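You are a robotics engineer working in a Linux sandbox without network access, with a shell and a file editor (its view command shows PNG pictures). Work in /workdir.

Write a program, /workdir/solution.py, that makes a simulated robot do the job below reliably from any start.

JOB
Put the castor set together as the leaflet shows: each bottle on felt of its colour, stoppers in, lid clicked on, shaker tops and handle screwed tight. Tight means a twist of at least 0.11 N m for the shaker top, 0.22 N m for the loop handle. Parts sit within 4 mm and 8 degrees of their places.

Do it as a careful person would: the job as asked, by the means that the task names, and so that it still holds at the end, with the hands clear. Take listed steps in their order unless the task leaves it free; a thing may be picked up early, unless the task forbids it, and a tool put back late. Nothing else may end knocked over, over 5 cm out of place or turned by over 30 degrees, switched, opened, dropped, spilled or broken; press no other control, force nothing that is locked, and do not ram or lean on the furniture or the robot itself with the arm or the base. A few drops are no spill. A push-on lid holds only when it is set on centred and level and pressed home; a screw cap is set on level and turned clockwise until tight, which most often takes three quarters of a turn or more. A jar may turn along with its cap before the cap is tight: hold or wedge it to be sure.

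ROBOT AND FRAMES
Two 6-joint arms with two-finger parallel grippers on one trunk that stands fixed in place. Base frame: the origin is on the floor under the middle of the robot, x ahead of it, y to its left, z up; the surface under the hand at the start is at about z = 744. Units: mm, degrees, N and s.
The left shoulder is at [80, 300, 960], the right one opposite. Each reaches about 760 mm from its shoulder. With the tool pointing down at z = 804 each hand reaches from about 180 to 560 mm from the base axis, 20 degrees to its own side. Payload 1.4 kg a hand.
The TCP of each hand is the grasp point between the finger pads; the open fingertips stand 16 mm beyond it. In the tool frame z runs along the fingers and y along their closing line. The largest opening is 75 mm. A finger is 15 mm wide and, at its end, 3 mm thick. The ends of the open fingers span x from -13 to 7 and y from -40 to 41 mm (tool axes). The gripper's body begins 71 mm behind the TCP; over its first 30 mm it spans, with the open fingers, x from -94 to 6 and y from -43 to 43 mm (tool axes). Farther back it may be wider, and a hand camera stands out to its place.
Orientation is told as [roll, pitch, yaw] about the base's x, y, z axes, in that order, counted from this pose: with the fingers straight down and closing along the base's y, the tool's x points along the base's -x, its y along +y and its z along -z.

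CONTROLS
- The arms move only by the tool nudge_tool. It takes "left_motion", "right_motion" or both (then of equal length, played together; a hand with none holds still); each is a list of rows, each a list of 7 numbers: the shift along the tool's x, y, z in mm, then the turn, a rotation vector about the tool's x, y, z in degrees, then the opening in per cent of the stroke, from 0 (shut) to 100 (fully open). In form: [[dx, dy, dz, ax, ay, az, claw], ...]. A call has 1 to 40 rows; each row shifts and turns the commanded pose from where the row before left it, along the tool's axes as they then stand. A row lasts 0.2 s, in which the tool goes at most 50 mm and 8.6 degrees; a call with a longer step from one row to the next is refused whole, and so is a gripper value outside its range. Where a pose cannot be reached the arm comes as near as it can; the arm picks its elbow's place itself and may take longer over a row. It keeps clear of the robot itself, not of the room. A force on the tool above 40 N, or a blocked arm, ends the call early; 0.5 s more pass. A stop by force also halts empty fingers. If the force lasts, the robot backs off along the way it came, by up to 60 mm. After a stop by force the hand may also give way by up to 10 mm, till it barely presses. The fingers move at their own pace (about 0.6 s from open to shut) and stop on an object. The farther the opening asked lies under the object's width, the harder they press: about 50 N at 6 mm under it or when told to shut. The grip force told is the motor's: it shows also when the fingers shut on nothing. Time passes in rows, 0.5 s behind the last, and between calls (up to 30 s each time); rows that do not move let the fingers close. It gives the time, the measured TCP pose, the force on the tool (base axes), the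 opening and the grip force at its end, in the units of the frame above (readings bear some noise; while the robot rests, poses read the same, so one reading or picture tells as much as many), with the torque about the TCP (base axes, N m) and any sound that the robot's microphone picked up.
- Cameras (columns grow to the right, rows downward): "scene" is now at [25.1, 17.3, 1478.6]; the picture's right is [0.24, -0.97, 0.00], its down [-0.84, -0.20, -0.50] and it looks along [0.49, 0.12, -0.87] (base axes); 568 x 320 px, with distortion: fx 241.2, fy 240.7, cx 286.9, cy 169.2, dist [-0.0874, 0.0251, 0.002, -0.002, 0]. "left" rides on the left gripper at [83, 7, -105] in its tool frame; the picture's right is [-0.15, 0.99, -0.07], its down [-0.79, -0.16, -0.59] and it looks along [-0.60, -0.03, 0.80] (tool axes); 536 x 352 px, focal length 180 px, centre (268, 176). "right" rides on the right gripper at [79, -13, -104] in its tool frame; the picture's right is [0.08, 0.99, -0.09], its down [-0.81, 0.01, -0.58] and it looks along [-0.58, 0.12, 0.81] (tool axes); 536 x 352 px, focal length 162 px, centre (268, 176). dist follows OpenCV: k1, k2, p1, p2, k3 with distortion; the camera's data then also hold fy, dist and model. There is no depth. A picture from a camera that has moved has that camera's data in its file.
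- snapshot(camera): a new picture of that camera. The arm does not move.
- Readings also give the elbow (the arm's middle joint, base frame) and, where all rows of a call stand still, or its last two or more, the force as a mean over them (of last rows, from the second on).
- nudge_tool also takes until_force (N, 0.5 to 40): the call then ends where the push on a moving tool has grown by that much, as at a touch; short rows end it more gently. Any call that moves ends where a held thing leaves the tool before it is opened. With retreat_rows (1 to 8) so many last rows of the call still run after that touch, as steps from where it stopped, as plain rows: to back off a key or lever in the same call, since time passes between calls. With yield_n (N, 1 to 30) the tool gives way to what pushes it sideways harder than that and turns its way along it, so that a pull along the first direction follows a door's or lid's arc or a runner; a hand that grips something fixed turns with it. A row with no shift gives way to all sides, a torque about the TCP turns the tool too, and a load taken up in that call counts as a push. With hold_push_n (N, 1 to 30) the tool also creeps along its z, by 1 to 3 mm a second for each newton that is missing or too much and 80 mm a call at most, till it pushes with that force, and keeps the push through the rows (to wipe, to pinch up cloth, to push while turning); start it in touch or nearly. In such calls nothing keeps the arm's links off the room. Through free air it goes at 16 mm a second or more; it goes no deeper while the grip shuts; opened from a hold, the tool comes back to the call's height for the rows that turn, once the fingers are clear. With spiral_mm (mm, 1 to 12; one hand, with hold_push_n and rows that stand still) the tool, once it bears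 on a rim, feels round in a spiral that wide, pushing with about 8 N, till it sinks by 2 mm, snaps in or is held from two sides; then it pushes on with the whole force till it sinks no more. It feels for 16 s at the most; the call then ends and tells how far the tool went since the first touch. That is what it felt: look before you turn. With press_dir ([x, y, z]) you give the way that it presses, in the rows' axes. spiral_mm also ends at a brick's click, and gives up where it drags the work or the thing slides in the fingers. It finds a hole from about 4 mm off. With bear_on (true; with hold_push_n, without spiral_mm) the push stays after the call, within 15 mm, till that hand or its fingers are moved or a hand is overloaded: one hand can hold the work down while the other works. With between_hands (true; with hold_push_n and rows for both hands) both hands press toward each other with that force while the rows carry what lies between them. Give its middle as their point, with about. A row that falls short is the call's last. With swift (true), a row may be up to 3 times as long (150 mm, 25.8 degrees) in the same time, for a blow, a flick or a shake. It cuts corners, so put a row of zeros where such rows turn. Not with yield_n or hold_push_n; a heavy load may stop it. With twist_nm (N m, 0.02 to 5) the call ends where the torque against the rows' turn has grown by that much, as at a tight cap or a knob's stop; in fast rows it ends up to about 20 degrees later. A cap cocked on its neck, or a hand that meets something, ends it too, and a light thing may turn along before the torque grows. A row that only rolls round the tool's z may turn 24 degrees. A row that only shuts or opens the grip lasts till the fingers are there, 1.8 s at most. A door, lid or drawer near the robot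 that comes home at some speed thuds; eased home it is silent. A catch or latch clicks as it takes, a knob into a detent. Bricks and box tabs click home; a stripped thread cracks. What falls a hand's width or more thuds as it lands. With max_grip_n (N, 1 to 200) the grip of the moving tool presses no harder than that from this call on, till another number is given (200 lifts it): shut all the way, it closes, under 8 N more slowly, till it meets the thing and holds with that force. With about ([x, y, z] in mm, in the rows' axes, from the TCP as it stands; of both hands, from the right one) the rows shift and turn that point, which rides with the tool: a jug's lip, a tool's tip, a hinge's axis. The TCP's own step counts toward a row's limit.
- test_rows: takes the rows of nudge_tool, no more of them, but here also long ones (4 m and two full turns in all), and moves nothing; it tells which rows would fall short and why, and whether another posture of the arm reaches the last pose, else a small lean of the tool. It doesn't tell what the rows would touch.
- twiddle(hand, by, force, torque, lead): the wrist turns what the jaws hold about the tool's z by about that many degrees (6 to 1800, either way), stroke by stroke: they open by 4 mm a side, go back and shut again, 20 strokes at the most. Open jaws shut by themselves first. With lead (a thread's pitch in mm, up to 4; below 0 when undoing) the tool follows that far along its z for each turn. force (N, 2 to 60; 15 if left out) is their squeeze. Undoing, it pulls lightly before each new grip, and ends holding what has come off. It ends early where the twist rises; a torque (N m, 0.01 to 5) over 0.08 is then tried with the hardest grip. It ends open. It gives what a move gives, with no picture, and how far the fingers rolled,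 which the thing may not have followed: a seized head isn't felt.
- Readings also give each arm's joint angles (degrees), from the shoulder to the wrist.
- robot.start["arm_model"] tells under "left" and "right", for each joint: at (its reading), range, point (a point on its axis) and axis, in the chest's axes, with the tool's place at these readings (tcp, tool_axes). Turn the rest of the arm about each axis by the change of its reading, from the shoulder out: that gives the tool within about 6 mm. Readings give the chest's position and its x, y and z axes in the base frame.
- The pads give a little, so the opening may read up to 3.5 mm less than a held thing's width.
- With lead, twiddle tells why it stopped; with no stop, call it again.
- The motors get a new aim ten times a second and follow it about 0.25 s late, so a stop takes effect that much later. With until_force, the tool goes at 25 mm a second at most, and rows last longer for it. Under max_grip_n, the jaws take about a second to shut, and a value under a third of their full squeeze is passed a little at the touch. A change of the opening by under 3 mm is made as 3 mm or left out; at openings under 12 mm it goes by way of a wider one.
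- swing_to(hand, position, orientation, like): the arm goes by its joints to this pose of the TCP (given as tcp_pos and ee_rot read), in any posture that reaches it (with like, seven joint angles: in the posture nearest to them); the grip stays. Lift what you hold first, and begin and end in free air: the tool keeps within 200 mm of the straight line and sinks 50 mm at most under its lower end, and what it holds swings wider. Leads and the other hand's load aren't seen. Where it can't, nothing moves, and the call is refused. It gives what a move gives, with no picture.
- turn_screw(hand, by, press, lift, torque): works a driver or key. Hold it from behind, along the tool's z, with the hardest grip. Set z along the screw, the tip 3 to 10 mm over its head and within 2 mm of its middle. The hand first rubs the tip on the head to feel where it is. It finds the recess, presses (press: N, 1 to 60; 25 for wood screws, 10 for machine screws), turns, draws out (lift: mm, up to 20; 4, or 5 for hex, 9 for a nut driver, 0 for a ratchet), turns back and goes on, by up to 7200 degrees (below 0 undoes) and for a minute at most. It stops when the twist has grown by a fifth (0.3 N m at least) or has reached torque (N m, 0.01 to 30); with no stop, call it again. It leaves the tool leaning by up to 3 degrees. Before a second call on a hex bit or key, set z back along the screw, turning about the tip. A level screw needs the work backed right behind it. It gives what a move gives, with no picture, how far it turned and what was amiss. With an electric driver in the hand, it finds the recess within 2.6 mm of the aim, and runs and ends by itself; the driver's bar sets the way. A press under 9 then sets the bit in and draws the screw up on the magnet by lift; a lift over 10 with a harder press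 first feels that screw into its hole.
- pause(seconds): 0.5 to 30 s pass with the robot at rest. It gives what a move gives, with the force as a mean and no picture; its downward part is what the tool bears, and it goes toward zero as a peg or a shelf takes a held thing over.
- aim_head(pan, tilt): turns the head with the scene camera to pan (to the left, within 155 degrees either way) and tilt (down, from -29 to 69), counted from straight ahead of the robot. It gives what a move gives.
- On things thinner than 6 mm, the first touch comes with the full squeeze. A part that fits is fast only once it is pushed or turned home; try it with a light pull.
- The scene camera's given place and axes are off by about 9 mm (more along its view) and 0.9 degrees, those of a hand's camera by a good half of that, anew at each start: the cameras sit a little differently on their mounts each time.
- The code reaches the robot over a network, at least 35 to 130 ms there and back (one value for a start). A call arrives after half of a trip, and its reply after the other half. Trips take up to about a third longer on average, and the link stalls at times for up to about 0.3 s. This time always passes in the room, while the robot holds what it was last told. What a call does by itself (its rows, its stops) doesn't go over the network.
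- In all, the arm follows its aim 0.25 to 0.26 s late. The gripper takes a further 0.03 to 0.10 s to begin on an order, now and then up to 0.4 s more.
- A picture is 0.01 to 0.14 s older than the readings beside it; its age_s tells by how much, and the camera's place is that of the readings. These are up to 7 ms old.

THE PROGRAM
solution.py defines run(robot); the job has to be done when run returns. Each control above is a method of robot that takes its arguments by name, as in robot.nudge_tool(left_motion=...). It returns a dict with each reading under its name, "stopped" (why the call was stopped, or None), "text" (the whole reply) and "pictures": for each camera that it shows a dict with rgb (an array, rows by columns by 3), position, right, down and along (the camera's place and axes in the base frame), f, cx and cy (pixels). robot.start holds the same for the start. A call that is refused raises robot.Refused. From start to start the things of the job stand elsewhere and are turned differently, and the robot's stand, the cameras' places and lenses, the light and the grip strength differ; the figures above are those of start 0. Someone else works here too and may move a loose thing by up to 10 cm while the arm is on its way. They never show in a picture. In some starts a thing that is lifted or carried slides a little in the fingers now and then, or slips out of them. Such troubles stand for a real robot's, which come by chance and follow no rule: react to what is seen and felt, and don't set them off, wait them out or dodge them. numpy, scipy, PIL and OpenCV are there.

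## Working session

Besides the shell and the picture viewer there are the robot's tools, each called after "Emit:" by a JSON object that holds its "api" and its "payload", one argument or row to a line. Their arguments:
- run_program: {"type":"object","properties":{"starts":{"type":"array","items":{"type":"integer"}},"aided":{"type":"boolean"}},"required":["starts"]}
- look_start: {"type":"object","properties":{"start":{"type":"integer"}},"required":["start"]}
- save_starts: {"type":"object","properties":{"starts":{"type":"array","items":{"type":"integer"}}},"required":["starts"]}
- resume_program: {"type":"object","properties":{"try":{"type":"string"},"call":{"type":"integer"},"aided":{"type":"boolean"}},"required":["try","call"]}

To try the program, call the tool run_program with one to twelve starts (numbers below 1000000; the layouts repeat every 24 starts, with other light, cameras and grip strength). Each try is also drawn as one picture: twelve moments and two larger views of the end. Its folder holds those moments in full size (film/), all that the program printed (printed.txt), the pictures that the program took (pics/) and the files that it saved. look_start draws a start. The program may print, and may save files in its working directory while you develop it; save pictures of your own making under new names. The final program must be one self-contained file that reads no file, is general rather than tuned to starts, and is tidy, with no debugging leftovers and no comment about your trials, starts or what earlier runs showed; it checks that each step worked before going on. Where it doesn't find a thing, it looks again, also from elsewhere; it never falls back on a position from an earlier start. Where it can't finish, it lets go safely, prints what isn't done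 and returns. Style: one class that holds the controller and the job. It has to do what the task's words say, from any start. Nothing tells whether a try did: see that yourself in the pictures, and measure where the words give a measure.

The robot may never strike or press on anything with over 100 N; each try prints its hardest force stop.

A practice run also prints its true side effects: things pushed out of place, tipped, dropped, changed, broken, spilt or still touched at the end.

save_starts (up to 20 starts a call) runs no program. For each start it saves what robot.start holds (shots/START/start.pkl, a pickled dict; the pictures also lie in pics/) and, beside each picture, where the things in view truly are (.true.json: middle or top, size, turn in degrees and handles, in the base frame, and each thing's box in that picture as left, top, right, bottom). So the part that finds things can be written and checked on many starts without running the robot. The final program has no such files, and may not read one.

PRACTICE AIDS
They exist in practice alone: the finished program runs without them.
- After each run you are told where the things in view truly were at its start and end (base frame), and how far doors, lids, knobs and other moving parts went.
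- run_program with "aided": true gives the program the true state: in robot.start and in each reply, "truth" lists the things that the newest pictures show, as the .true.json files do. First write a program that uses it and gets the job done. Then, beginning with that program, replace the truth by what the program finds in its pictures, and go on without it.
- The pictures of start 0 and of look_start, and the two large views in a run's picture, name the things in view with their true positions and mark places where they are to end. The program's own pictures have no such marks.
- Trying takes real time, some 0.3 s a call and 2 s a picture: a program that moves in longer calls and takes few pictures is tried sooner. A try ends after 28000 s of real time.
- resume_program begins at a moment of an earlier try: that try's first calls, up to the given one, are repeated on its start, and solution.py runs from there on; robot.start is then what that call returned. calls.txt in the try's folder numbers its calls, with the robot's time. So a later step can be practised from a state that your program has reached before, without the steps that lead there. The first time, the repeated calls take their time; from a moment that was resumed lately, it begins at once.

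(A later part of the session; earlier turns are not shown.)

Emit:
{"api": "run_program", "payload": {
  "starts": [218,220,222,223,225,226,228,231,233,234,241,243]
}}

```text
start 218: the program ran to its end; ended at 2869 s after 1275 calls; force stops 0; side effects: none; picture: runs/051_start218/film.png
truly, at the start (base frame, mm): castor stand middle [446.0, 106.0, 790.0], turned -90.0 degrees; bottle frame middle [347.0, -108.0, 763.0], turned 115.0 degrees; red vinegar bottle middle [653.0, 85.0, 801.0], turned -26.0 degrees; green pepper shaker middle [281.0, 149.0, 794.0], turned 9.0 degrees; white salt shaker middle [409.0, 297.0, 794.0], turned -140.0 degrees; blue mustard jar middle [460.0, 403.0, 790.0], turned -79.0 degrees; glass stopper middle [518.0, 271.0, 771.0], turned -130.0 degrees; glass stopper middle [617.0, 44.0, 771.0], turned -177.0 degrees; shaker top middle [675.0, 386.0, 761.0], turned -149.0 degrees; shaker top middle [532.0, 548.0, 761.0], turned -159.0 degrees; mustard lid middle [446.0, 518.0, 766.0], turned -106.0 degrees; loop handle middle [565.0, -262.0, 763.0], turned 46.0 degrees; stopper holder middle [488.0, -135.0, 763.0], turned -83.0 degrees
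truly, at the end (base frame, mm): castor stand middle [446.0, 106.0, 790.0], turned -91.0 degrees; bottle frame middle [450.0, 108.0, 808.0], turned 126.0 degrees; red vinegar bottle middle [491.0, 136.0, 816.0], turned -35.0 degrees; yellow oil bottle middle [490.0, 73.0, 816.0], turned 38.0 degrees; green pepper shaker middle [428.0, 55.0, 809.0], turned -102.0 degrees; white salt shaker middle [430.0, 156.0, 809.0], turned 143.0 degrees; blue mustard jar middle [391.0, 106.0, 805.0], turned -132.0 degrees; glass stopper middle [490.0, 73.0, 875.0], turned -167.0 degrees; glass stopper middle [491.0, 137.0, 874.0], turned -140.0 degrees; shaker top middle [430.0, 156.0, 855.0], turned -144.0 degrees; shaker top middle [428.0, 55.0, 855.0], turned 131.0 degrees; mustard lid middle [391.0, 106.0, 852.0], turned -174.0 degrees; loop handle middle [446.0, 106.0, 890.0], turned -142.0 degrees
Trying again: the top 2 is not where it was.
The castor set is assembled.

start 220: the program ran to its end; ended at 2796 s after 1277 calls; force stops 0; side effects: none; picture: runs/051_start220/film.png
truly, at the start (base frame, mm): castor stand middle [457.0, 10.0, 779.0], turned -108.0 degrees; bottle frame middle [344.0, -222.0, 749.0], turned 82.0 degrees; red vinegar bottle middle [469.0, 209.0, 791.0], turned -149.0 degrees; yellow oil bottle middle [355.0, 98.0, 791.0], turned 76.0 degrees; green pepper shaker middle [359.0, 269.0, 783.0], turned 55.0 degrees; white salt shaker middle [647.0, 283.0, 783.0], turned -48.0 degrees; blue mustard jar middle [567.0, 279.0, 779.0], turned -55.0 degrees; glass stopper middle [464.0, -351.0, 758.0], turned -142.0 degrees; glass stopper middle [574.0, -275.0, 758.0], turned 49.0 degrees; shaker top middle [320.0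, 12.0, 747.0], turned 66.0 degrees; shaker top middle [609.0, 467.0, 747.0], turned -10.0 degrees; mustard lid middle [440.0, 413.0, 752.0], turned -116.0 degrees; loop handle middle [563.0, -161.0, 750.0], turned 99.0 degrees; stopper holder middle [496.0, -220.0, 749.0], turned -90.0 degrees
truly, at the end (base frame, mm): castor stand middle [457.0, 10.0, 779.0], turned -108.0 degrees; bottle frame middle [462.0, 12.0, 799.0], turned 108.0 degrees; red vinegar bottle middle [514.0, 28.0, 808.0], turned -174.0 degrees; yellow oil bottle middle [491.0, -39.0, 808.0], turned 51.0 degrees; green pepper shaker middle [422.0, -39.0, 800.0], turned -41.0 degrees; white salt shaker middle [457.0, 68.0, 800.0], turned -144.0 degrees; blue mustard jar middle [400.0, 29.0, 796.0], turned -94.0 degrees; glass stopper middle [491.0, -39.0, 872.0], turned -137.0 degrees; glass stopper middle [514.0, 29.0, 872.0], turned 85.0 degrees; shaker top middle [422.0, -39.0, 851.0], turned -14.0 degrees; shaker top middle [457.0, 68.0, 851.0], turned -71.0 degrees; mustard lid middle [400.0, 29.0, 847.0], turned -172.0 degrees; loop handle middle [457.0, 10.0, 889.0], turned 133.0 degrees
The castor set is assembled.

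start 222: the program ran to its end; ended at 2996 s after 1375 calls; force stops 0; side effects: none; picture: runs/051_start222/film.png
truly, at the start (base frame, mm): castor stand middle [534.0, 76.0, 772.0], turned -113.0 degrees; bottle frame middle [375.0, -208.0, 745.0], turned -114.0 degrees; red vinegar bottle middle [325.0, 344.0, 782.0], turned 108.0 degrees; yellow oil bottle middle [392.0, 402.0, 782.0], turned 39.0 degrees; green pepper shaker middle [365.0, 156.0, 776.0], turned 3.0 degrees; white salt shaker middle [527.0, 306.0, 776.0], turned -142.0 degrees; blue mustard jar middle [402.0, 283.0, 772.0], turned 40.0 degrees; glass stopper middle [525.0, 221.0, 753.0], turned 80.0 degrees; glass stopper middle [645.0, -126.0, 753.0], turned 124.0 degrees; shaker top middle [447.0, 239.0, 743.0], turned -43.0 degrees; shaker top middle [314.0, 193.0, 743.0], turned -45.0 degrees; mustard lid middle [327.0, 458.0, 748.0], turned 24.0 degrees; loop handle middle [533.0, -166.0, 745.0], turned 150.0 degrees; stopper holder middle [588.0, -171.0, 745.0], turned -87.0 degrees
truly, at the end (base frame, mm): castor stand middle [534.0, 76.0, 772.0], turned -113.0 degrees; bottle frame middle [528.0, 78.0, 790.0], turned -112.0 degrees; red vinegar bottle middle [586.0, 88.0, 798.0], turned 34.0 degrees; yellow oil bottle middle [561.0, 30.0, 798.0], turned -6.0 degrees; green pepper shaker middle [499.0, 36.0, 791.0], turned -71.0 degrees; white salt shaker middle [538.0, 130.0, 791.0], turned 144.0 degrees; blue mustard jar middle [483.0, 96.0, 787.0], turned 11.0 degrees; glass stopper middle [561.0, 30.0, 856.0], turned 71.0 degrees; glass stopper middle [586.0, 88.0, 856.0], turned 135.0 degrees; shaker top middle [538.0, 130.0, 837.0], turned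 66.0 degrees; shaker top middle [499.0, 36.0, 837.0], turned 78.0 degrees; mustard lid middle [483.0, 96.0, 834.0], turned -39.0 degrees; loop handle middle [534.0, 76.0, 872.0], turned 176.0 degrees
The castor set is assembled.

start 223: the program ran to its end; ended at 3002 s after 1348 calls; force stops 0; side effects: none; picture: runs/051_start223/film.png
truly, at the start (base frame, mm): castor stand middle [474.0, 142.0, 790.0], turned 100.0 degrees; bottle frame middle [479.0, -206.0, 763.0], turned 25.0 degrees; red vinegar bottle middle [603.0, 169.0, 800.0], turned 108.0 degrees; yellow oil bottle middle [479.0, 373.0, 800.0], turned 139.0 degrees; green pepper shaker middle [544.0, 308.0, 793.0], turned -124.0 degrees; white salt shaker middle [663.0, 102.0, 793.0], turned 92.0 degrees; blue mustard jar middle [491.0, 447.0, 789.0], turned -91.0 degrees; glass stopper middle [563.0, -76.0, 771.0], turned -56.0 degrees; glass stopper middle [694.0, -181.0, 771.0], turned 112.0 degrees; shaker top middle [571.0, 364.0, 761.0], turned -180.0 degrees; shaker top middle [391.0, 387.0, 761.0], turned -169.0 degrees; mustard lid middle [406.0, 267.0, 766.0], turned -3.0 degrees; loop handle middle [517.0, 15.0, 760.0], turned 62.0 degrees
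truly, at the end (base frame, mm): castor stand middle [471.0, 142.0, 790.0], turned 98.0 degrees; bottle frame middle [473.0, 137.0, 808.0], turned 24.0 degrees; red vinegar bottle middle [433.0, 106.0, 815.0], turned 98.0 degrees; yellow oil bottle middle [424.0, 172.0, 818.0], turned 112.0 degrees; green pepper shaker middle [481.0, 194.0, 809.0], turned 91.0 degrees; white salt shaker middle [494.0, 94.0, 809.0], turned -17.0 degrees; blue mustard jar middle [523.0, 148.0, 805.0], turned -117.0 degrees; glass stopper middle [424.0, 184.0, 873.0], turned -37.0 degrees; glass stopper middle [433.0, 106.0, 872.0], turned 141.0 degrees; shaker top middle [494.0, 94.0, 854.0], turned -154.0 degrees; shaker top middle [481.0, 194.0, 854.0], turned 169.0 degrees; mustard lid middle [523.0, 148.0, 850.0], turned -20.0 degrees; loop handle middle [471.0, 142.0, 888.0], turned -60.0 degrees
Trying again: the red bottle has slipped out of the fingers.
Trying again: the handle has slipped out of the fingers.
The castor set is assembled.

start 225: the program ran to its end; ended at 2887 s after 1349 calls; force stops 0; side effects: none; picture: runs/051_start225/film.png
truly, at the start (base frame, mm): castor stand middle [524.0, 71.0, 784.0], turned -99.0 degrees; bottle frame middle [406.0, -130.0, 756.0], turned -143.0 degrees; red vinegar bottle middle [669.0, 371.0, 795.0], turned 84.0 degrees; yellow oil bottle middle [496.0, 464.0, 795.0], turned -164.0 degrees; green pepper shaker middle [331.0, 102.0, 787.0], turned 66.0 degrees; white salt shaker middle [661.0, 292.0, 787.0], turned 50.0 degrees; blue mustard jar middle [395.0, 180.0, 783.0], turned 99.0 degrees; glass stopper middle [667.0, 76.0, 764.0], turned -52.0 degrees; glass stopper middle [663.0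, 26.0, 764.0], turned -15.0 degrees; shaker top middle [385.0, 32.0, 753.0], turned -43.0 degrees; shaker top middle [391.0, 384.0, 753.0], turned 28.0 degrees; mustard lid middle [575.0, 252.0, 758.0], turned 105.0 degrees; loop handle middle [628.0, -316.0, 752.0], turned -31.0 degrees; stopper holder middle [564.0, -258.0, 756.0], turned -111.0 degrees
truly, at the end (base frame, mm): castor stand middle [524.0, 71.0, 784.0], turned -100.0 degrees; bottle frame middle [518.0, 73.0, 803.0], turned -100.0 degrees; red vinegar bottle middle [575.0, 96.0, 811.0], turned 68.0 degrees; yellow oil bottle middle [564.0, 31.0, 811.0], turned 149.0 degrees; green pepper shaker middle [498.0, 23.0, 804.0], turned 7.0 degrees; white salt shaker middle [516.0, 128.0, 804.0], turned -31.0 degrees; blue mustard jar middle [468.0, 81.0, 800.0], turned 85.0 degrees; glass stopper middle [575.0, 96.0, 871.0], turned -52.0 degrees; glass stopper middle [564.0, 31.0, 871.0], turned -47.0 degrees; shaker top middle [516.0, 128.0, 851.0], turned -130.0 degrees; shaker top middle [498.0, 23.0, 851.0], turned -123.0 degrees; mustard lid middle [468.0, 81.0, 848.0], turned 76.0 degrees; loop handle middle [524.0, 71.0, 888.0], turned -79.0 degrees
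The castor set is assembled.

start 226: the program ran to its end; ended at 2466 s after 1157 calls; force stops 0; side effects: none; picture: runs/051_start226/film.png
truly, at the start (base frame, mm): castor stand middle [394.0, 204.0, 781.0], turned -165.0 degrees; bottle frame middle [405.0, -44.0, 754.0], turned -79.0 degrees; red vinegar bottle middle [347.0, 432.0, 792.0], turned -154.0 degrees; yellow oil bottle middle [619.0, 469.0, 792.0], turned 7.0 degrees; green pepper shaker middle [554.0, 220.0, 785.0], turned 61.0 degrees; white salt shaker middle [581.0, 296.0, 785.0], turned 42.0 degrees; blue mustard jar middle [408.0, 601.0, 781.0], turned -81.0 degrees; glass stopper middle [565.0, 150.0, 762.0], turned -106.0 degrees; glass stopper middle [678.0, 62.0, 762.0], turned -78.0 degrees; shaker top middle [262.0, 352.0, 752.0], turned 164.0 degrees; shaker top middle [298.0, 608.0, 752.0], turned 88.0 degrees; mustard lid middle [288.0, 413.0, 756.0], turned 46.0 degrees; loop handle middle [460.0, -170.0, 750.0], turned -13.0 degrees; stopper holder middle [631.0, -38.0, 754.0], turned -20.0 degrees
truly, at the end (base frame, mm): castor stand middle [394.0, 205.0, 781.0], turned -165.0 degrees; bottle frame middle [392.0, 200.0, 800.0], turned -21.0 degrees; red vinegar bottle middle [436.0, 170.0, 808.0], turned 152.0 degrees; yellow oil bottle middle [374.0, 154.0, 808.0], turned -30.0 degrees; green pepper shaker middle [339.0, 207.0, 801.0], turned -124.0 degrees; white salt shaker middle [440.0, 233.0, 801.0], turned -149.0 degrees; blue mustard jar middle [380.0, 258.0, 797.0], turned -134.0 degrees; glass stopper middle [373.0, 154.0, 867.0], turned -81.0 degrees; glass stopper middle [436.0, 170.0, 867.0], turned -82.0 degrees; shaker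 top middle [339.0, 207.0, 848.0], turned -32.0 degrees; shaker top middle [440.0, 233.0, 848.0], turned -84.0 degrees; mustard lid middle [380.0, 258.0, 844.0], turned -19.0 degrees; loop handle middle [394.0, 205.0, 883.0], turned -66.0 degrees
The castor set is assembled.

start 228: the program ran to its end; ended at 3229 s after 1457 calls; force stops 0; side effects: none; picture: runs/051_start228/film.png
truly, at the start (base frame, mm): castor stand middle [493.0, -60.0, 784.0], turned -103.0 degrees; bottle frame middle [330.0, -247.0, 755.0], turned 106.0 degrees; red vinegar bottle middle [698.0, 186.0, 795.0], turned 163.0 degrees; yellow oil bottle middle [572.0, 266.0, 795.0], turned 63.0 degrees; green pepper shaker middle [367.0, 36.0, 787.0], turned 152.0 degrees; white salt shaker middle [654.0, -38.0, 787.0], turned -7.0 degrees; blue mustard jar middle [449.0, 385.0, 783.0], turned 18.0 degrees; glass stopper middle [452.0, -282.0, 764.0], turned 75.0 degrees; glass stopper middle [641.0, -92.0, 764.0], turned -153.0 degrees; shaker top middle [426.0, 145.0, 753.0], turned 38.0 degrees; shaker top middle [505.0, 223.0, 753.0], turned -169.0 degrees; mustard lid middle [623.0, 178.0, 758.0], turned 76.0 degrees; loop handle middle [550.0, -394.0, 764.0], turned 41.0 degrees; stopper holder middle [525.0, -335.0, 755.0], turned -97.0 degrees
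truly, at the end (base frame, mm): castor stand middle [494.0, -60.0, 784.0], turned -103.0 degrees; bottle frame middle [493.0, -55.0, 803.0], turned -175.0 degrees; red vinegar bottle middle [545.0, -38.0, 811.0], turned 144.0 degrees; yellow oil bottle middle [531.0, -103.0, 811.0], turned 30.0 degrees; green pepper shaker middle [465.0, -110.0, 804.0], turned 3.0 degrees; white salt shaker middle [489.0, -3.0, 804.0], turned -75.0 degrees; blue mustard jar middle [438.0, -48.0, 800.0], turned -33.0 degrees; glass stopper middle [545.0, -38.0, 872.0], turned 102.0 degrees; glass stopper middle [531.0, -103.0, 872.0], turned -156.0 degrees; shaker top middle [489.0, -3.0, 852.0], turned 132.0 degrees; shaker top middle [465.0, -110.0, 852.0], turned -175.0 degrees; mustard lid middle [438.0, -48.0, 849.0], turned 56.0 degrees; loop handle middle [494.0, -60.0, 889.0], turned -104.0 degrees
Trying again: the hand does not get to the handle.
Trying again: the hand does not get to the handle.
The castor set is assembled.

start 231: the program ran to its end; ended at 2869 s after 1346 calls; force stops 0; side effects: none; picture: runs/051_start231/film.png
truly, at the start (base frame, mm): castor stand middle [533.0, 68.0, 771.0], turned -132.0 degrees; bottle frame middle [254.0, -164.0, 746.0], turned 8.0 degrees; red vinegar bottle middle [622.0, 363.0, 781.0], turned -143.0 degrees; yellow oil bottle middle [565.0, 318.0, 781.0], turned -124.0 degrees; green pepper shaker middle [791.0, 287.0, 775.0], turned 47.0 degrees; white salt shaker middle [322.0, 0.0, 775.0], turned -117.0 degrees; blue mustard jar middle [444.0, 242.0, 771.0], turned 51.0 degrees; glass stopper middle [331.0, 130.0, 753.0], turned 61.0 degrees; glass stopper middle [463.0, -263.0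, 753.0], turned -66.0 degrees; shaker top middle [390.0, 124.0, 744.0], turned -139.0 degrees; shaker top middle [378.0, 176.0, 744.0], turned -164.0 degrees; mustard lid middle [708.0, 176.0, 748.0], turned -14.0 degrees; loop handle middle [385.0, -303.0, 753.0], turned -30.0 degrees; stopper holder middle [432.0, -231.0, 746.0], turned -134.0 degrees
truly, at the end (base frame, mm): castor stand middle [532.0, 63.0, 771.0], turned -135.0 degrees; bottle frame middle [537.0, 63.0, 788.0], turned 81.0 degrees; red vinegar bottle middle [582.0, 55.0, 796.0], turned -164.0 degrees; yellow oil bottle middle [540.0, 13.0, 796.0], turned -159.0 degrees; green pepper shaker middle [487.0, 41.0, 789.0], turned -57.0 degrees; white salt shaker middle [556.0, 109.0, 789.0], turned -173.0 degrees; blue mustard jar middle [496.0, 100.0, 786.0], turned 45.0 degrees; glass stopper middle [582.0, 56.0, 850.0], turned 73.0 degrees; glass stopper middle [540.0, 13.0, 850.0], turned 5.0 degrees; shaker top middle [556.0, 109.0, 833.0], turned -79.0 degrees; shaker top middle [487.0, 41.0, 833.0], turned -124.0 degrees; mustard lid middle [496.0, 100.0, 830.0], turned -33.0 degrees; loop handle middle [532.0, 63.0, 866.0], turned -164.0 degrees
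Trying again: the top 2 is not where it was.
The castor set is assembled.

start 233: the program ran to its end; ended at 2765 s after 1238 calls; force stops 0; side effects: none; picture: runs/051_start233/film.png
truly, at the start (base frame, mm): castor stand middle [464.0, 71.0, 776.0], turned -105.0 degrees; bottle frame middle [367.0, -315.0, 747.0], turned 156.0 degrees; red vinegar bottle middle [386.0, 445.0, 787.0], turned 60.0 degrees; yellow oil bottle middle [477.0, 274.0, 787.0], turned 89.0 degrees; green pepper shaker middle [559.0, 251.0, 779.0], turned -132.0 degrees; white salt shaker middle [352.0, 250.0, 779.0], turned 124.0 degrees; blue mustard jar middle [327.0, 94.0, 775.0], turned -119.0 degrees; glass stopper middle [632.0, -81.0, 755.0], turned -78.0 degrees; glass stopper middle [582.0, -239.0, 755.0], turned 141.0 degrees; shaker top middle [334.0, 146.0, 744.0], turned -162.0 degrees; shaker top middle [504.0, -99.0, 744.0], turned 92.0 degrees; mustard lid middle [318.0, -105.0, 749.0], turned -100.0 degrees; loop handle middle [539.0, -363.0, 752.0], turned -5.0 degrees; stopper holder middle [517.0, -247.0, 747.0], turned -81.0 degrees
truly, at the end (base frame, mm): castor stand middle [464.0, 72.0, 776.0], turned -106.0 degrees; bottle frame middle [463.0, 78.0, 795.0], turned -178.0 degrees; red vinegar bottle middle [517.0, 93.0, 803.0], turned 4.0 degrees; yellow oil bottle middle [501.0, 26.0, 803.0], turned 47.0 degrees; green pepper shaker middle [433.0, 24.0, 796.0], turned 130.0 degrees; white salt shaker middle [461.0, 129.0, 796.0], turned 60.0 degrees; blue mustard jar middle [408.0, 88.0, 792.0], turned -110.0 degrees; glass stopper middle [517.0, 93.0, 865.0], turned -55.0 degrees; glass stopper middle [500.0, 27.0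, 865.0], turned 180.0 degrees; shaker top middle [433.0, 24.0, 845.0], turned 87.0 degrees; shaker top middle [461.0, 129.0, 845.0], turned 3.0 degrees; mustard lid middle [408.0, 88.0, 841.0], turned -73.0 degrees; loop handle middle [464.0, 72.0, 882.0], turned -97.0 degrees
The castor set is assembled.

start 234: the program ran to its end; ended at 3153 s after 1511 calls; force stops 0; side effects: none; picture: runs/051_start234/film.png
truly, at the start (base frame, mm): castor stand middle [477.0, -39.0, 778.0], turned -100.0 degrees; bottle frame middle [357.0, -226.0, 750.0], turned 4.0 degrees; red vinegar bottle middle [438.0, 212.0, 789.0], turned 105.0 degrees; yellow oil bottle middle [528.0, 290.0, 789.0], turned 178.0 degrees; green pepper shaker middle [713.0, 56.0, 782.0], turned 158.0 degrees; white salt shaker middle [338.0, 79.0, 782.0], turned -109.0 degrees; blue mustard jar middle [510.0, 179.0, 777.0], turned -74.0 degrees; glass stopper middle [547.0, -198.0, 758.0], turned -76.0 degrees; glass stopper middle [562.0, -447.0, 758.0], turned 70.0 degrees; shaker top middle [324.0, -35.0, 747.0], turned 76.0 degrees; shaker top middle [412.0, 374.0, 747.0], turned -154.0 degrees; mustard lid middle [373.0, 301.0, 752.0], turned 156.0 degrees; loop handle middle [612.0, -308.0, 746.0], turned -7.0 degrees; stopper holder middle [500.0, -304.0, 750.0], turned -85.0 degrees
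truly, at the end (base frame, mm): castor stand middle [478.0, -38.0, 778.0], turned -101.0 degrees; bottle frame middle [481.0, -42.0, 797.0], turned 43.0 degrees; red vinegar bottle middle [528.0, -14.0, 805.0], turned 93.0 degrees; yellow oil bottle middle [516.0, -79.0, 805.0], turned 135.0 degrees; green pepper shaker middle [451.0, -88.0, 798.0], turned 114.0 degrees; white salt shaker middle [470.0, 18.0, 798.0], turned -148.0 degrees; blue mustard jar middle [422.0, -28.0, 794.0], turned -105.0 degrees; glass stopper middle [528.0, -14.0, 866.0], turned -61.0 degrees; glass stopper middle [516.0, -79.0, 866.0], turned 102.0 degrees; shaker top middle [451.0, -88.0, 846.0], turned -31.0 degrees; shaker top middle [470.0, 18.0, 846.0], turned 63.0 degrees; mustard lid middle [422.0, -28.0, 843.0], turned 111.0 degrees; loop handle middle [478.0, -38.0, 883.0], turned 171.0 degrees
Trying again: the red bottle has slipped out of the fingers.
Trying again: the green shaker has slipped out of the fingers.
The castor set is assembled.

start 241: the program ran to its end; ended at 2805 s after 1241 calls; force stops 0; side effects: none; picture: runs/051_start241/film.png
truly, at the start (base frame, mm): castor stand middle [584.0, -10.0, 790.0], turned -17.0 degrees; bottle frame middle [514.0, -273.0, 761.0], turned -74.0 degrees; red vinegar bottle middle [729.0, 247.0, 801.0], turned 9.0 degrees; yellow oil bottle middle [324.0, 214.0, 801.0], turned 44.0 degrees; green pepper shaker middle [322.0, 326.0, 794.0], turned -20.0 degrees; white salt shaker middle [561.0, 222.0, 794.0], turned 68.0 degrees; blue mustard jar middle [512.0, 325.0, 790.0], turned -105.0 degrees; glass stopper middle [371.0, -184.0, 769.0], turned 2.0 degrees; glass stopper middle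 [560.0, -387.0, 769.0], turned 85.0 degrees; shaker top middle [432.0, 283.0, 758.0], turned -23.0 degrees; shaker top middle [363.0, -73.0, 758.0], turned -168.0 degrees; mustard lid middle [663.0, 224.0, 764.0], turned 117.0 degrees; loop handle middle [738.0, -215.0, 757.0], turned 11.0 degrees
truly, at the end (base frame, mm): castor stand middle [584.0, -9.0, 790.0], turned -17.0 degrees; bottle frame middle [582.0, -15.0, 810.0], turned -17.0 degrees; red vinegar bottle middle [564.0, 47.0, 818.0], turned -5.0 degrees; yellow oil bottle middle [631.0, 26.0, 818.0], turned 81.0 degrees; green pepper shaker middle [246.0, 325.0, 766.0], turned -104.0 degrees; white salt shaker middle [525.0, -11.0, 811.0], turned -36.0 degrees; blue mustard jar middle [567.0, -65.0, 807.0], turned -155.0 degrees; glass stopper middle [631.0, 26.0, 881.0], turned 39.0 degrees; glass stopper middle [564.0, 47.0, 881.0], turned 135.0 degrees; shaker top middle [525.0, -11.0, 861.0], turned 17.0 degrees; shaker top middle [363.0, -73.0, 758.0], turned -168.0 degrees; mustard lid middle [567.0, -65.0, 857.0], turned 81.0 degrees; loop handle middle [584.0, -9.0, 898.0], turned -96.0 degrees
Trying again: the green shaker has slipped out of the fingers.
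Trying again: no grip brings the green shaker to its place.
Trying again: no grip brings the green shaker to its place.
Trying again: no grip brings the green shaker to its place.
Trying again: no grip brings the green shaker to its place.
Trying again: no grip brings the green shaker to its place.
Trying again: no grip brings the green shaker to its place.
Trying again: no grip brings the green shaker to its place.
Trying again: no grip brings the green shaker to its place.
Trying again: the lid is not where it was.
Not done: green shaker, top 2.

start 243: the program ran to its end; ended at 2883 s after 1301 calls; force stops 0; side effects: none; picture: runs/051_start243/film.png
truly, at the start (base frame, mm): castor stand middle [509.0, 167.0, 781.0], turned -101.0 degrees; bottle frame middle [390.0, -85.0, 752.0], turned 139.0 degrees; red vinegar bottle middle [379.0, 275.0, 793.0], turned -110.0 degrees; yellow oil bottle middle [637.0, 454.0, 793.0], turned -109.0 degrees; green pepper shaker middle [394.0, 355.0, 785.0], turned -13.0 degrees; white salt shaker middle [424.0, 423.0, 785.0], turned 150.0 degrees; blue mustard jar middle [445.0, 306.0, 781.0], turned 27.0 degrees; glass stopper middle [330.0, 96.0, 760.0], turned 165.0 degrees; glass stopper middle [278.0, 63.0, 760.0], turned 62.0 degrees; shaker top middle [543.0, 341.0, 749.0], turned -11.0 degrees; shaker top middle [657.0, 260.0, 749.0], turned 102.0 degrees; mustard lid middle [559.0, 590.0, 754.0], turned -172.0 degrees; loop handle middle [617.0, -33.0, 750.0], turned -156.0 degrees; stopper holder middle [554.0, -85.0, 752.0], turned -99.0 degrees
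truly, at the end (base frame, mm): castor stand middle [508.0, 167.0, 781.0], turned -101.0 degrees; bottle frame middle [507.0, 172.0, 801.0], turned -173.0 degrees; red vinegar bottle middle [562.0, 191.0, 810.0], turned -128.0 degrees; yellow oil bottle middle [548.0, 124.0, 810.0], turned -142.0 degrees; green pepper shaker middle [479.0, 114.0, 802.0], turned -97.0 degrees; white salt shaker middle [501.0, 224.0, 802.0], turned 74.0 degrees; blue mustard jar middle [450.0, 178.0, 798.0], turned 8.0 degrees; glass stopper middle [548.0, 123.0, 873.0], turned -168.0 degrees; glass stopper middle [562.0, 191.0, 873.0], turned 119.0 degrees; shaker top middle [501.0, 224.0, 853.0], turned 50.0 degrees; shaker top middle [479.0, 114.0, 853.0], turned 169.0 degrees; mustard lid middle [450.0, 178.0, 849.0], turned 141.0 degrees; loop handle middle [508.0, 167.0, 891.0], turned -177.0 degrees
The castor set is assembled.
```

View /workdir/runs/051_start223/film.png

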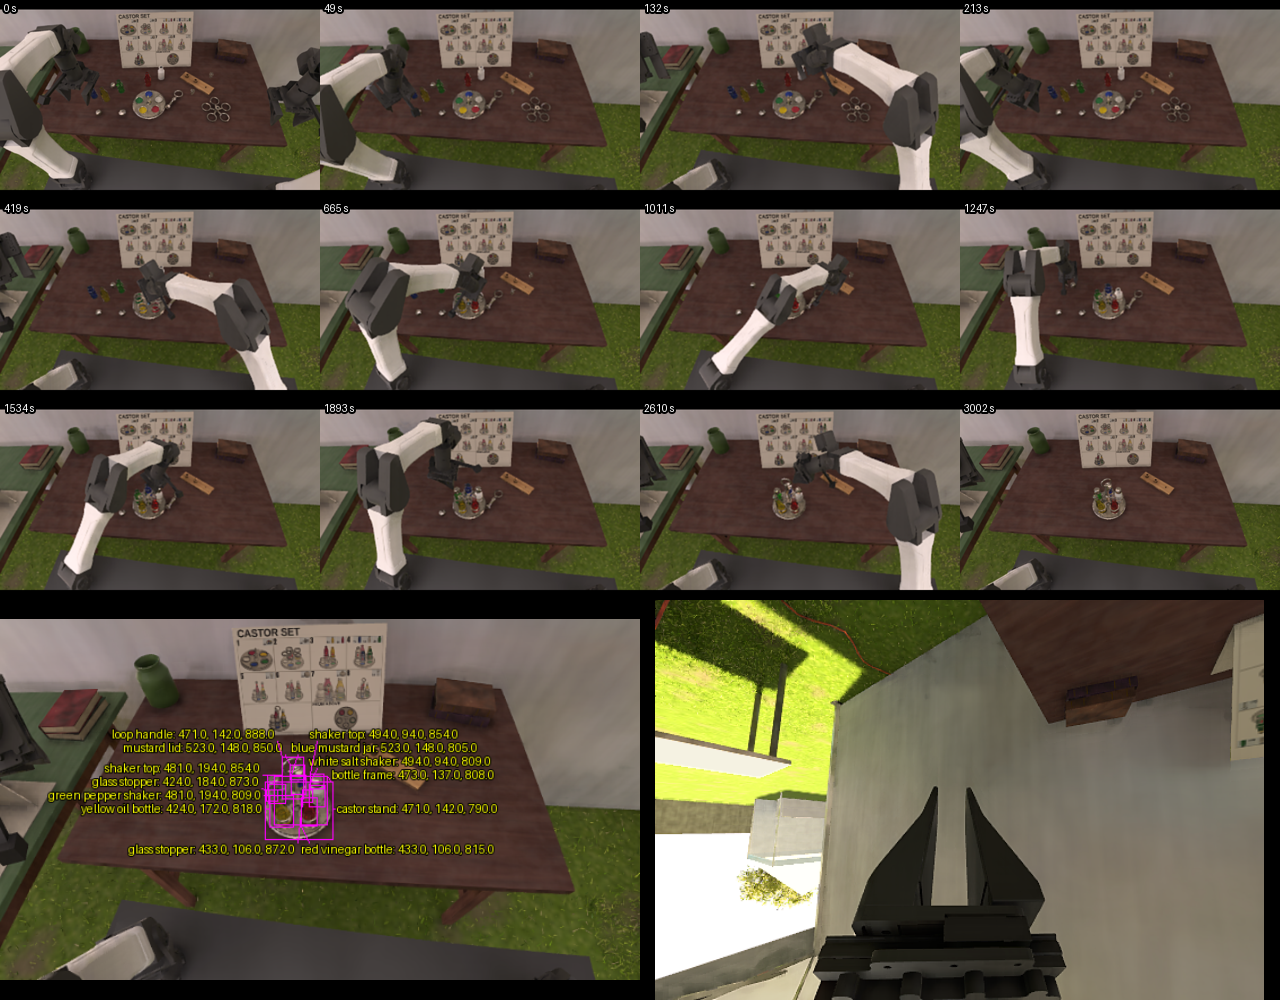

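View /workdir/runs/051_start241/film.png

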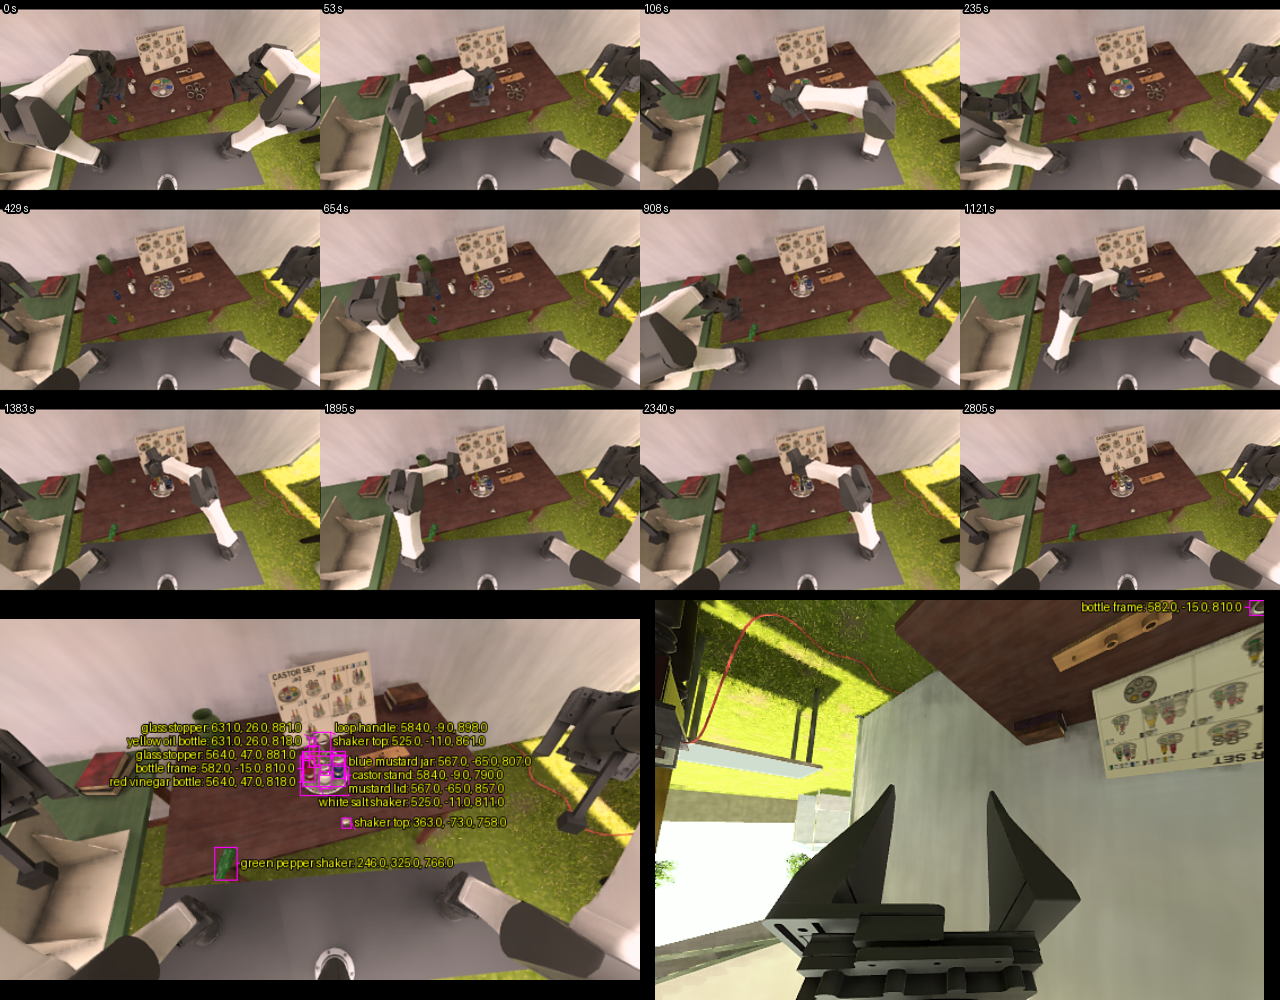

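```bash
cd /workdir; cp solution.py dev/solution_051.py.bak; rm -rf /tmp/src_051; cp -r src /tmp/src_051; ls runs/051_start223 runs/051_start223/film; ls runs/051_start223/pics | tail -5; head -3 runs/051_start223/calls.txt; tail -30 runs/051_start223/calls.txt | cut -c1-200; cat dev/mp.py; cat dev/res.py | head -60
```

```text
runs/051_start223:
calls.txt
film
film.png
pics
printed.txt
solution.py

runs/051_start223/film:
00_0s.png
01_49s.png
02_132s.png
03_213s.png
04_419s.png
05_665s.png
06_1011s.png
07_1247s.png
08_1534s.png
09_1893s.png
10_2610s.png
11_3002s.png
849_right.png
881_left.json
881_left.png
884_left.json
884_left.png
1 3.1 s nudge_tool
2 5.3 s nudge_tool
3 5.4 s snapshot
1319 2905.4 s nudge_tool
1320 2913.1 s nudge_tool
1321 2915.2 s nudge_tool
1322 2917.2 s nudge_tool
1323 2918.0 s nudge_tool
1324 2919.2 s nudge_tool
1325 2920.3 s nudge_tool
1326 2921.7 s nudge_tool
1327 2923.1 s nudge_tool
1328 2924.6 s nudge_tool
1329 2926.0 s nudge_tool
1330 2927.4 s nudge_tool
1331 2928.4 s nudge_tool
1332 2929.4 s nudge_tool
1333 2930.5 s nudge_tool
1334 2931.3 s nudge_tool
1335 2932.5 s nudge_tool
1336 2935.0 s nudge_tool
1337 2938.3 s nudge_tool
1338 2938.4 s snapshot
1339 2947.2 s nudge_tool
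1340 2949.2 s nudge_tool
1341 2949.4 s snapshot
1342 2956.3 s nudge_tool
1343 2956.5 s snapshot
1344 2961.8 s nudge_tool
1345 2961.9 s snapshot
1346 2965.4 s nudge_tool
1347 2965.6 s snapshot
1348 3001.6 s nudge_tool
import sys,glob,cv2,numpy as np
run,cols,k=sys.argv[1],int(sys.argv[2]),float(sys.argv[3]);ims=[]
for n in sys.argv[4:]:
    f=glob.glob(f'/workdir/runs/{run}/pics/{n}_*.png')[0];im=cv2.resize(cv2.imread(f)[::-1,::-1],None,fx=k,fy=k,interpolation=cv2.INTER_AREA)
    cv2.putText(im,f.split('/')[-1][:-4],(4,14),0,.5,(0,255,255),1);ims.append(im)
while len(ims)%cols: ims.append(ims[0]*0)
cv2.imwrite('/workdir/v.png',np.vstack([np.hstack(ims[i:i+cols]) for i in range(0,len(ims),cols)]))
def main(robot):
    s=restore(Dev,robot,'036_start1','c973');s.assemble()
    if not s.undone(): s.check_set();s.assemble()
    s.withdraw()
```

```bash
cd /workdir; ls runs/051_start223/pics | grep png | sed 's/.png//' | sort -n | tr '\n' ' ' | sed 's/_left/L/g;s/_right/R/g'; echo; ls runs/051_start223/pics | grep png | sed 's/_.*//' | sort -n | tail -16 | xargs python3 dev/mp.py 051_start223 4 0.7
```

```text
000L 000R 000_scene 004L 006L 009L 011L 014L 017L 019L 022L 024L 027L 029L 032L 034L 037L 040L 043L 047R 050R 052R 054R 057R 060R 062R 065R 067R 070R 072R 075R 077R 080R 082R 085R 088R 090R 092R 095R 097R 099R 102R 104R 107R 109R 112R 114R 118L 120L 123L 125L 127L 130L 132L 134L 137L 139L 141L 143L 159R 161R 164R 170R 172R 175R 177R 179L 181L 199R 202R 205L 208L 210L 216L 218L 221L 223L 225R 227R 250L 253L 255L 257L 259L 269L 271L 273L 275L 277L 279L 282L 284L 291L 293L 295L 297L 300R 302R 325L 327L 329L 331L 333L 341L 343L 345L 347L 349R 352R 378L 380L 382L 384L 386L 392L 394L 397L 399L 401R 403R 426L 428L 430L 432L 434L 445L 447L 449L 451L 453R 455R 477L 479L 481L 483L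 485L 492L 494L 496L 498L 500R 502R 543L 545L 548R 550R 552R 559R 561R 563R 565R 567L 569L 610R 612R 615L 617L 619L 627L 629L 631L 633L 635R 637R 661L 663L 826L 829L 831L 837L 840L 843L 845L 847R 849R 881L 884L 1031L 1034L 1036L 1042L 1044L 1046L 1048L 1050R 1052R 1070L 1072L 1075L 1077L 1079L 1088L 1094L 1096L 1098L 1100L 1102L 1106L 1108L 1110L 1117L 1119L 1121L 1123L 1125R 1127R 1153L 1155L 1410L 1413L 1415L 1417L 1419L 
```

View /workdir/v.png

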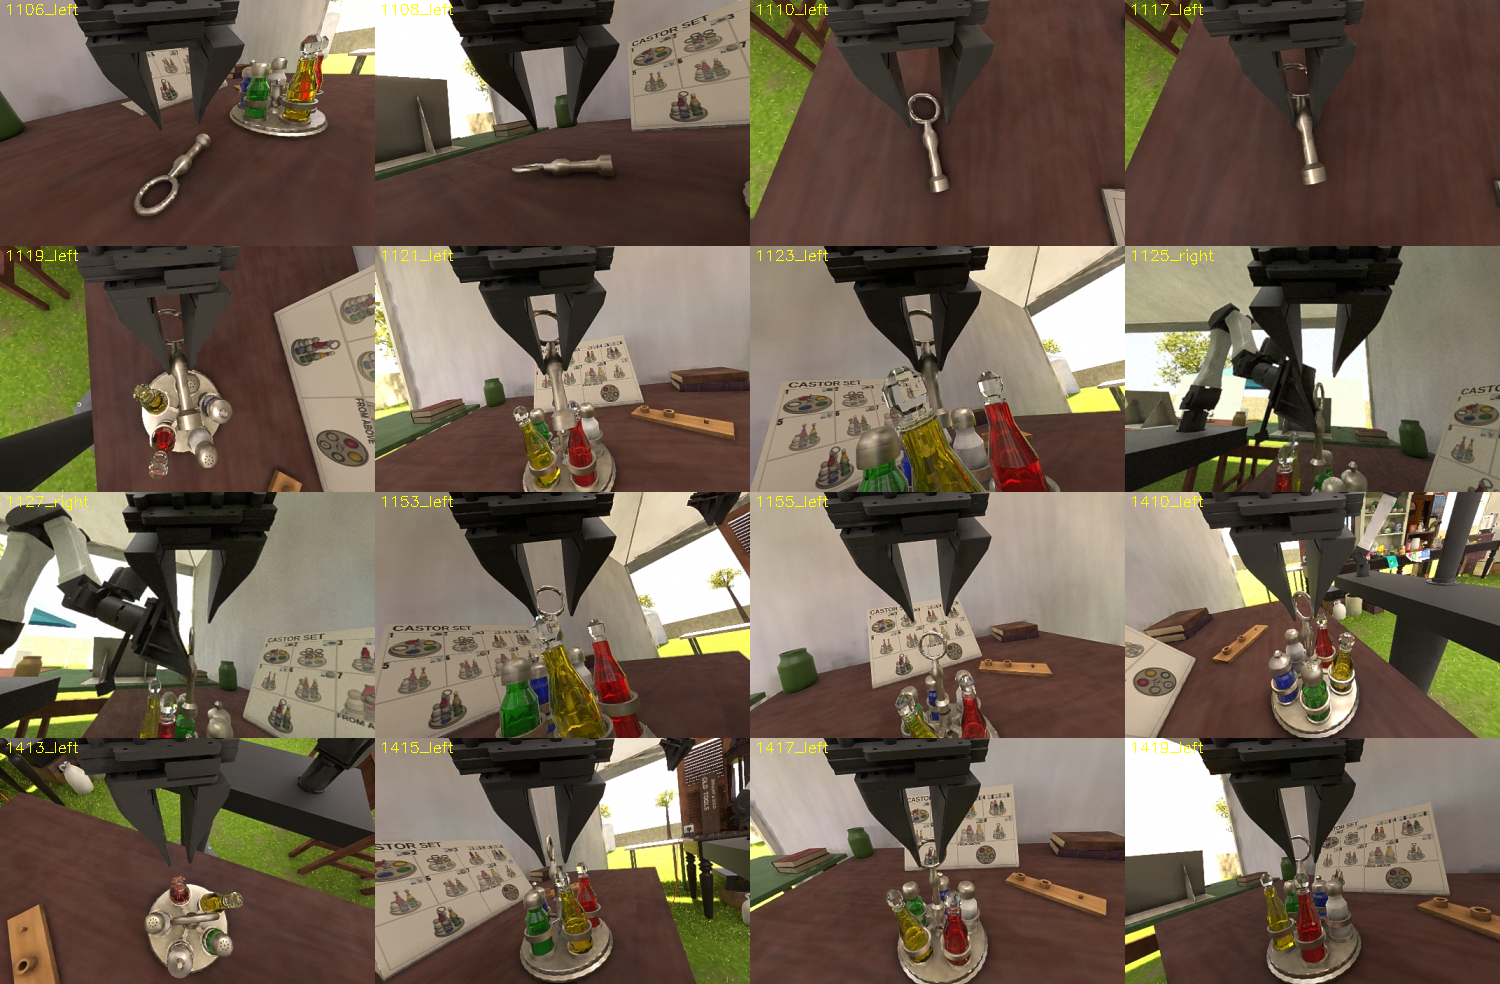

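```bash
cd /workdir; python3 dev/mp.py 051_start223 4 0.7 545 612 663 884 1044 1046 1070 1072 1075 1079 1088 1094
```

```text
(no output)
```

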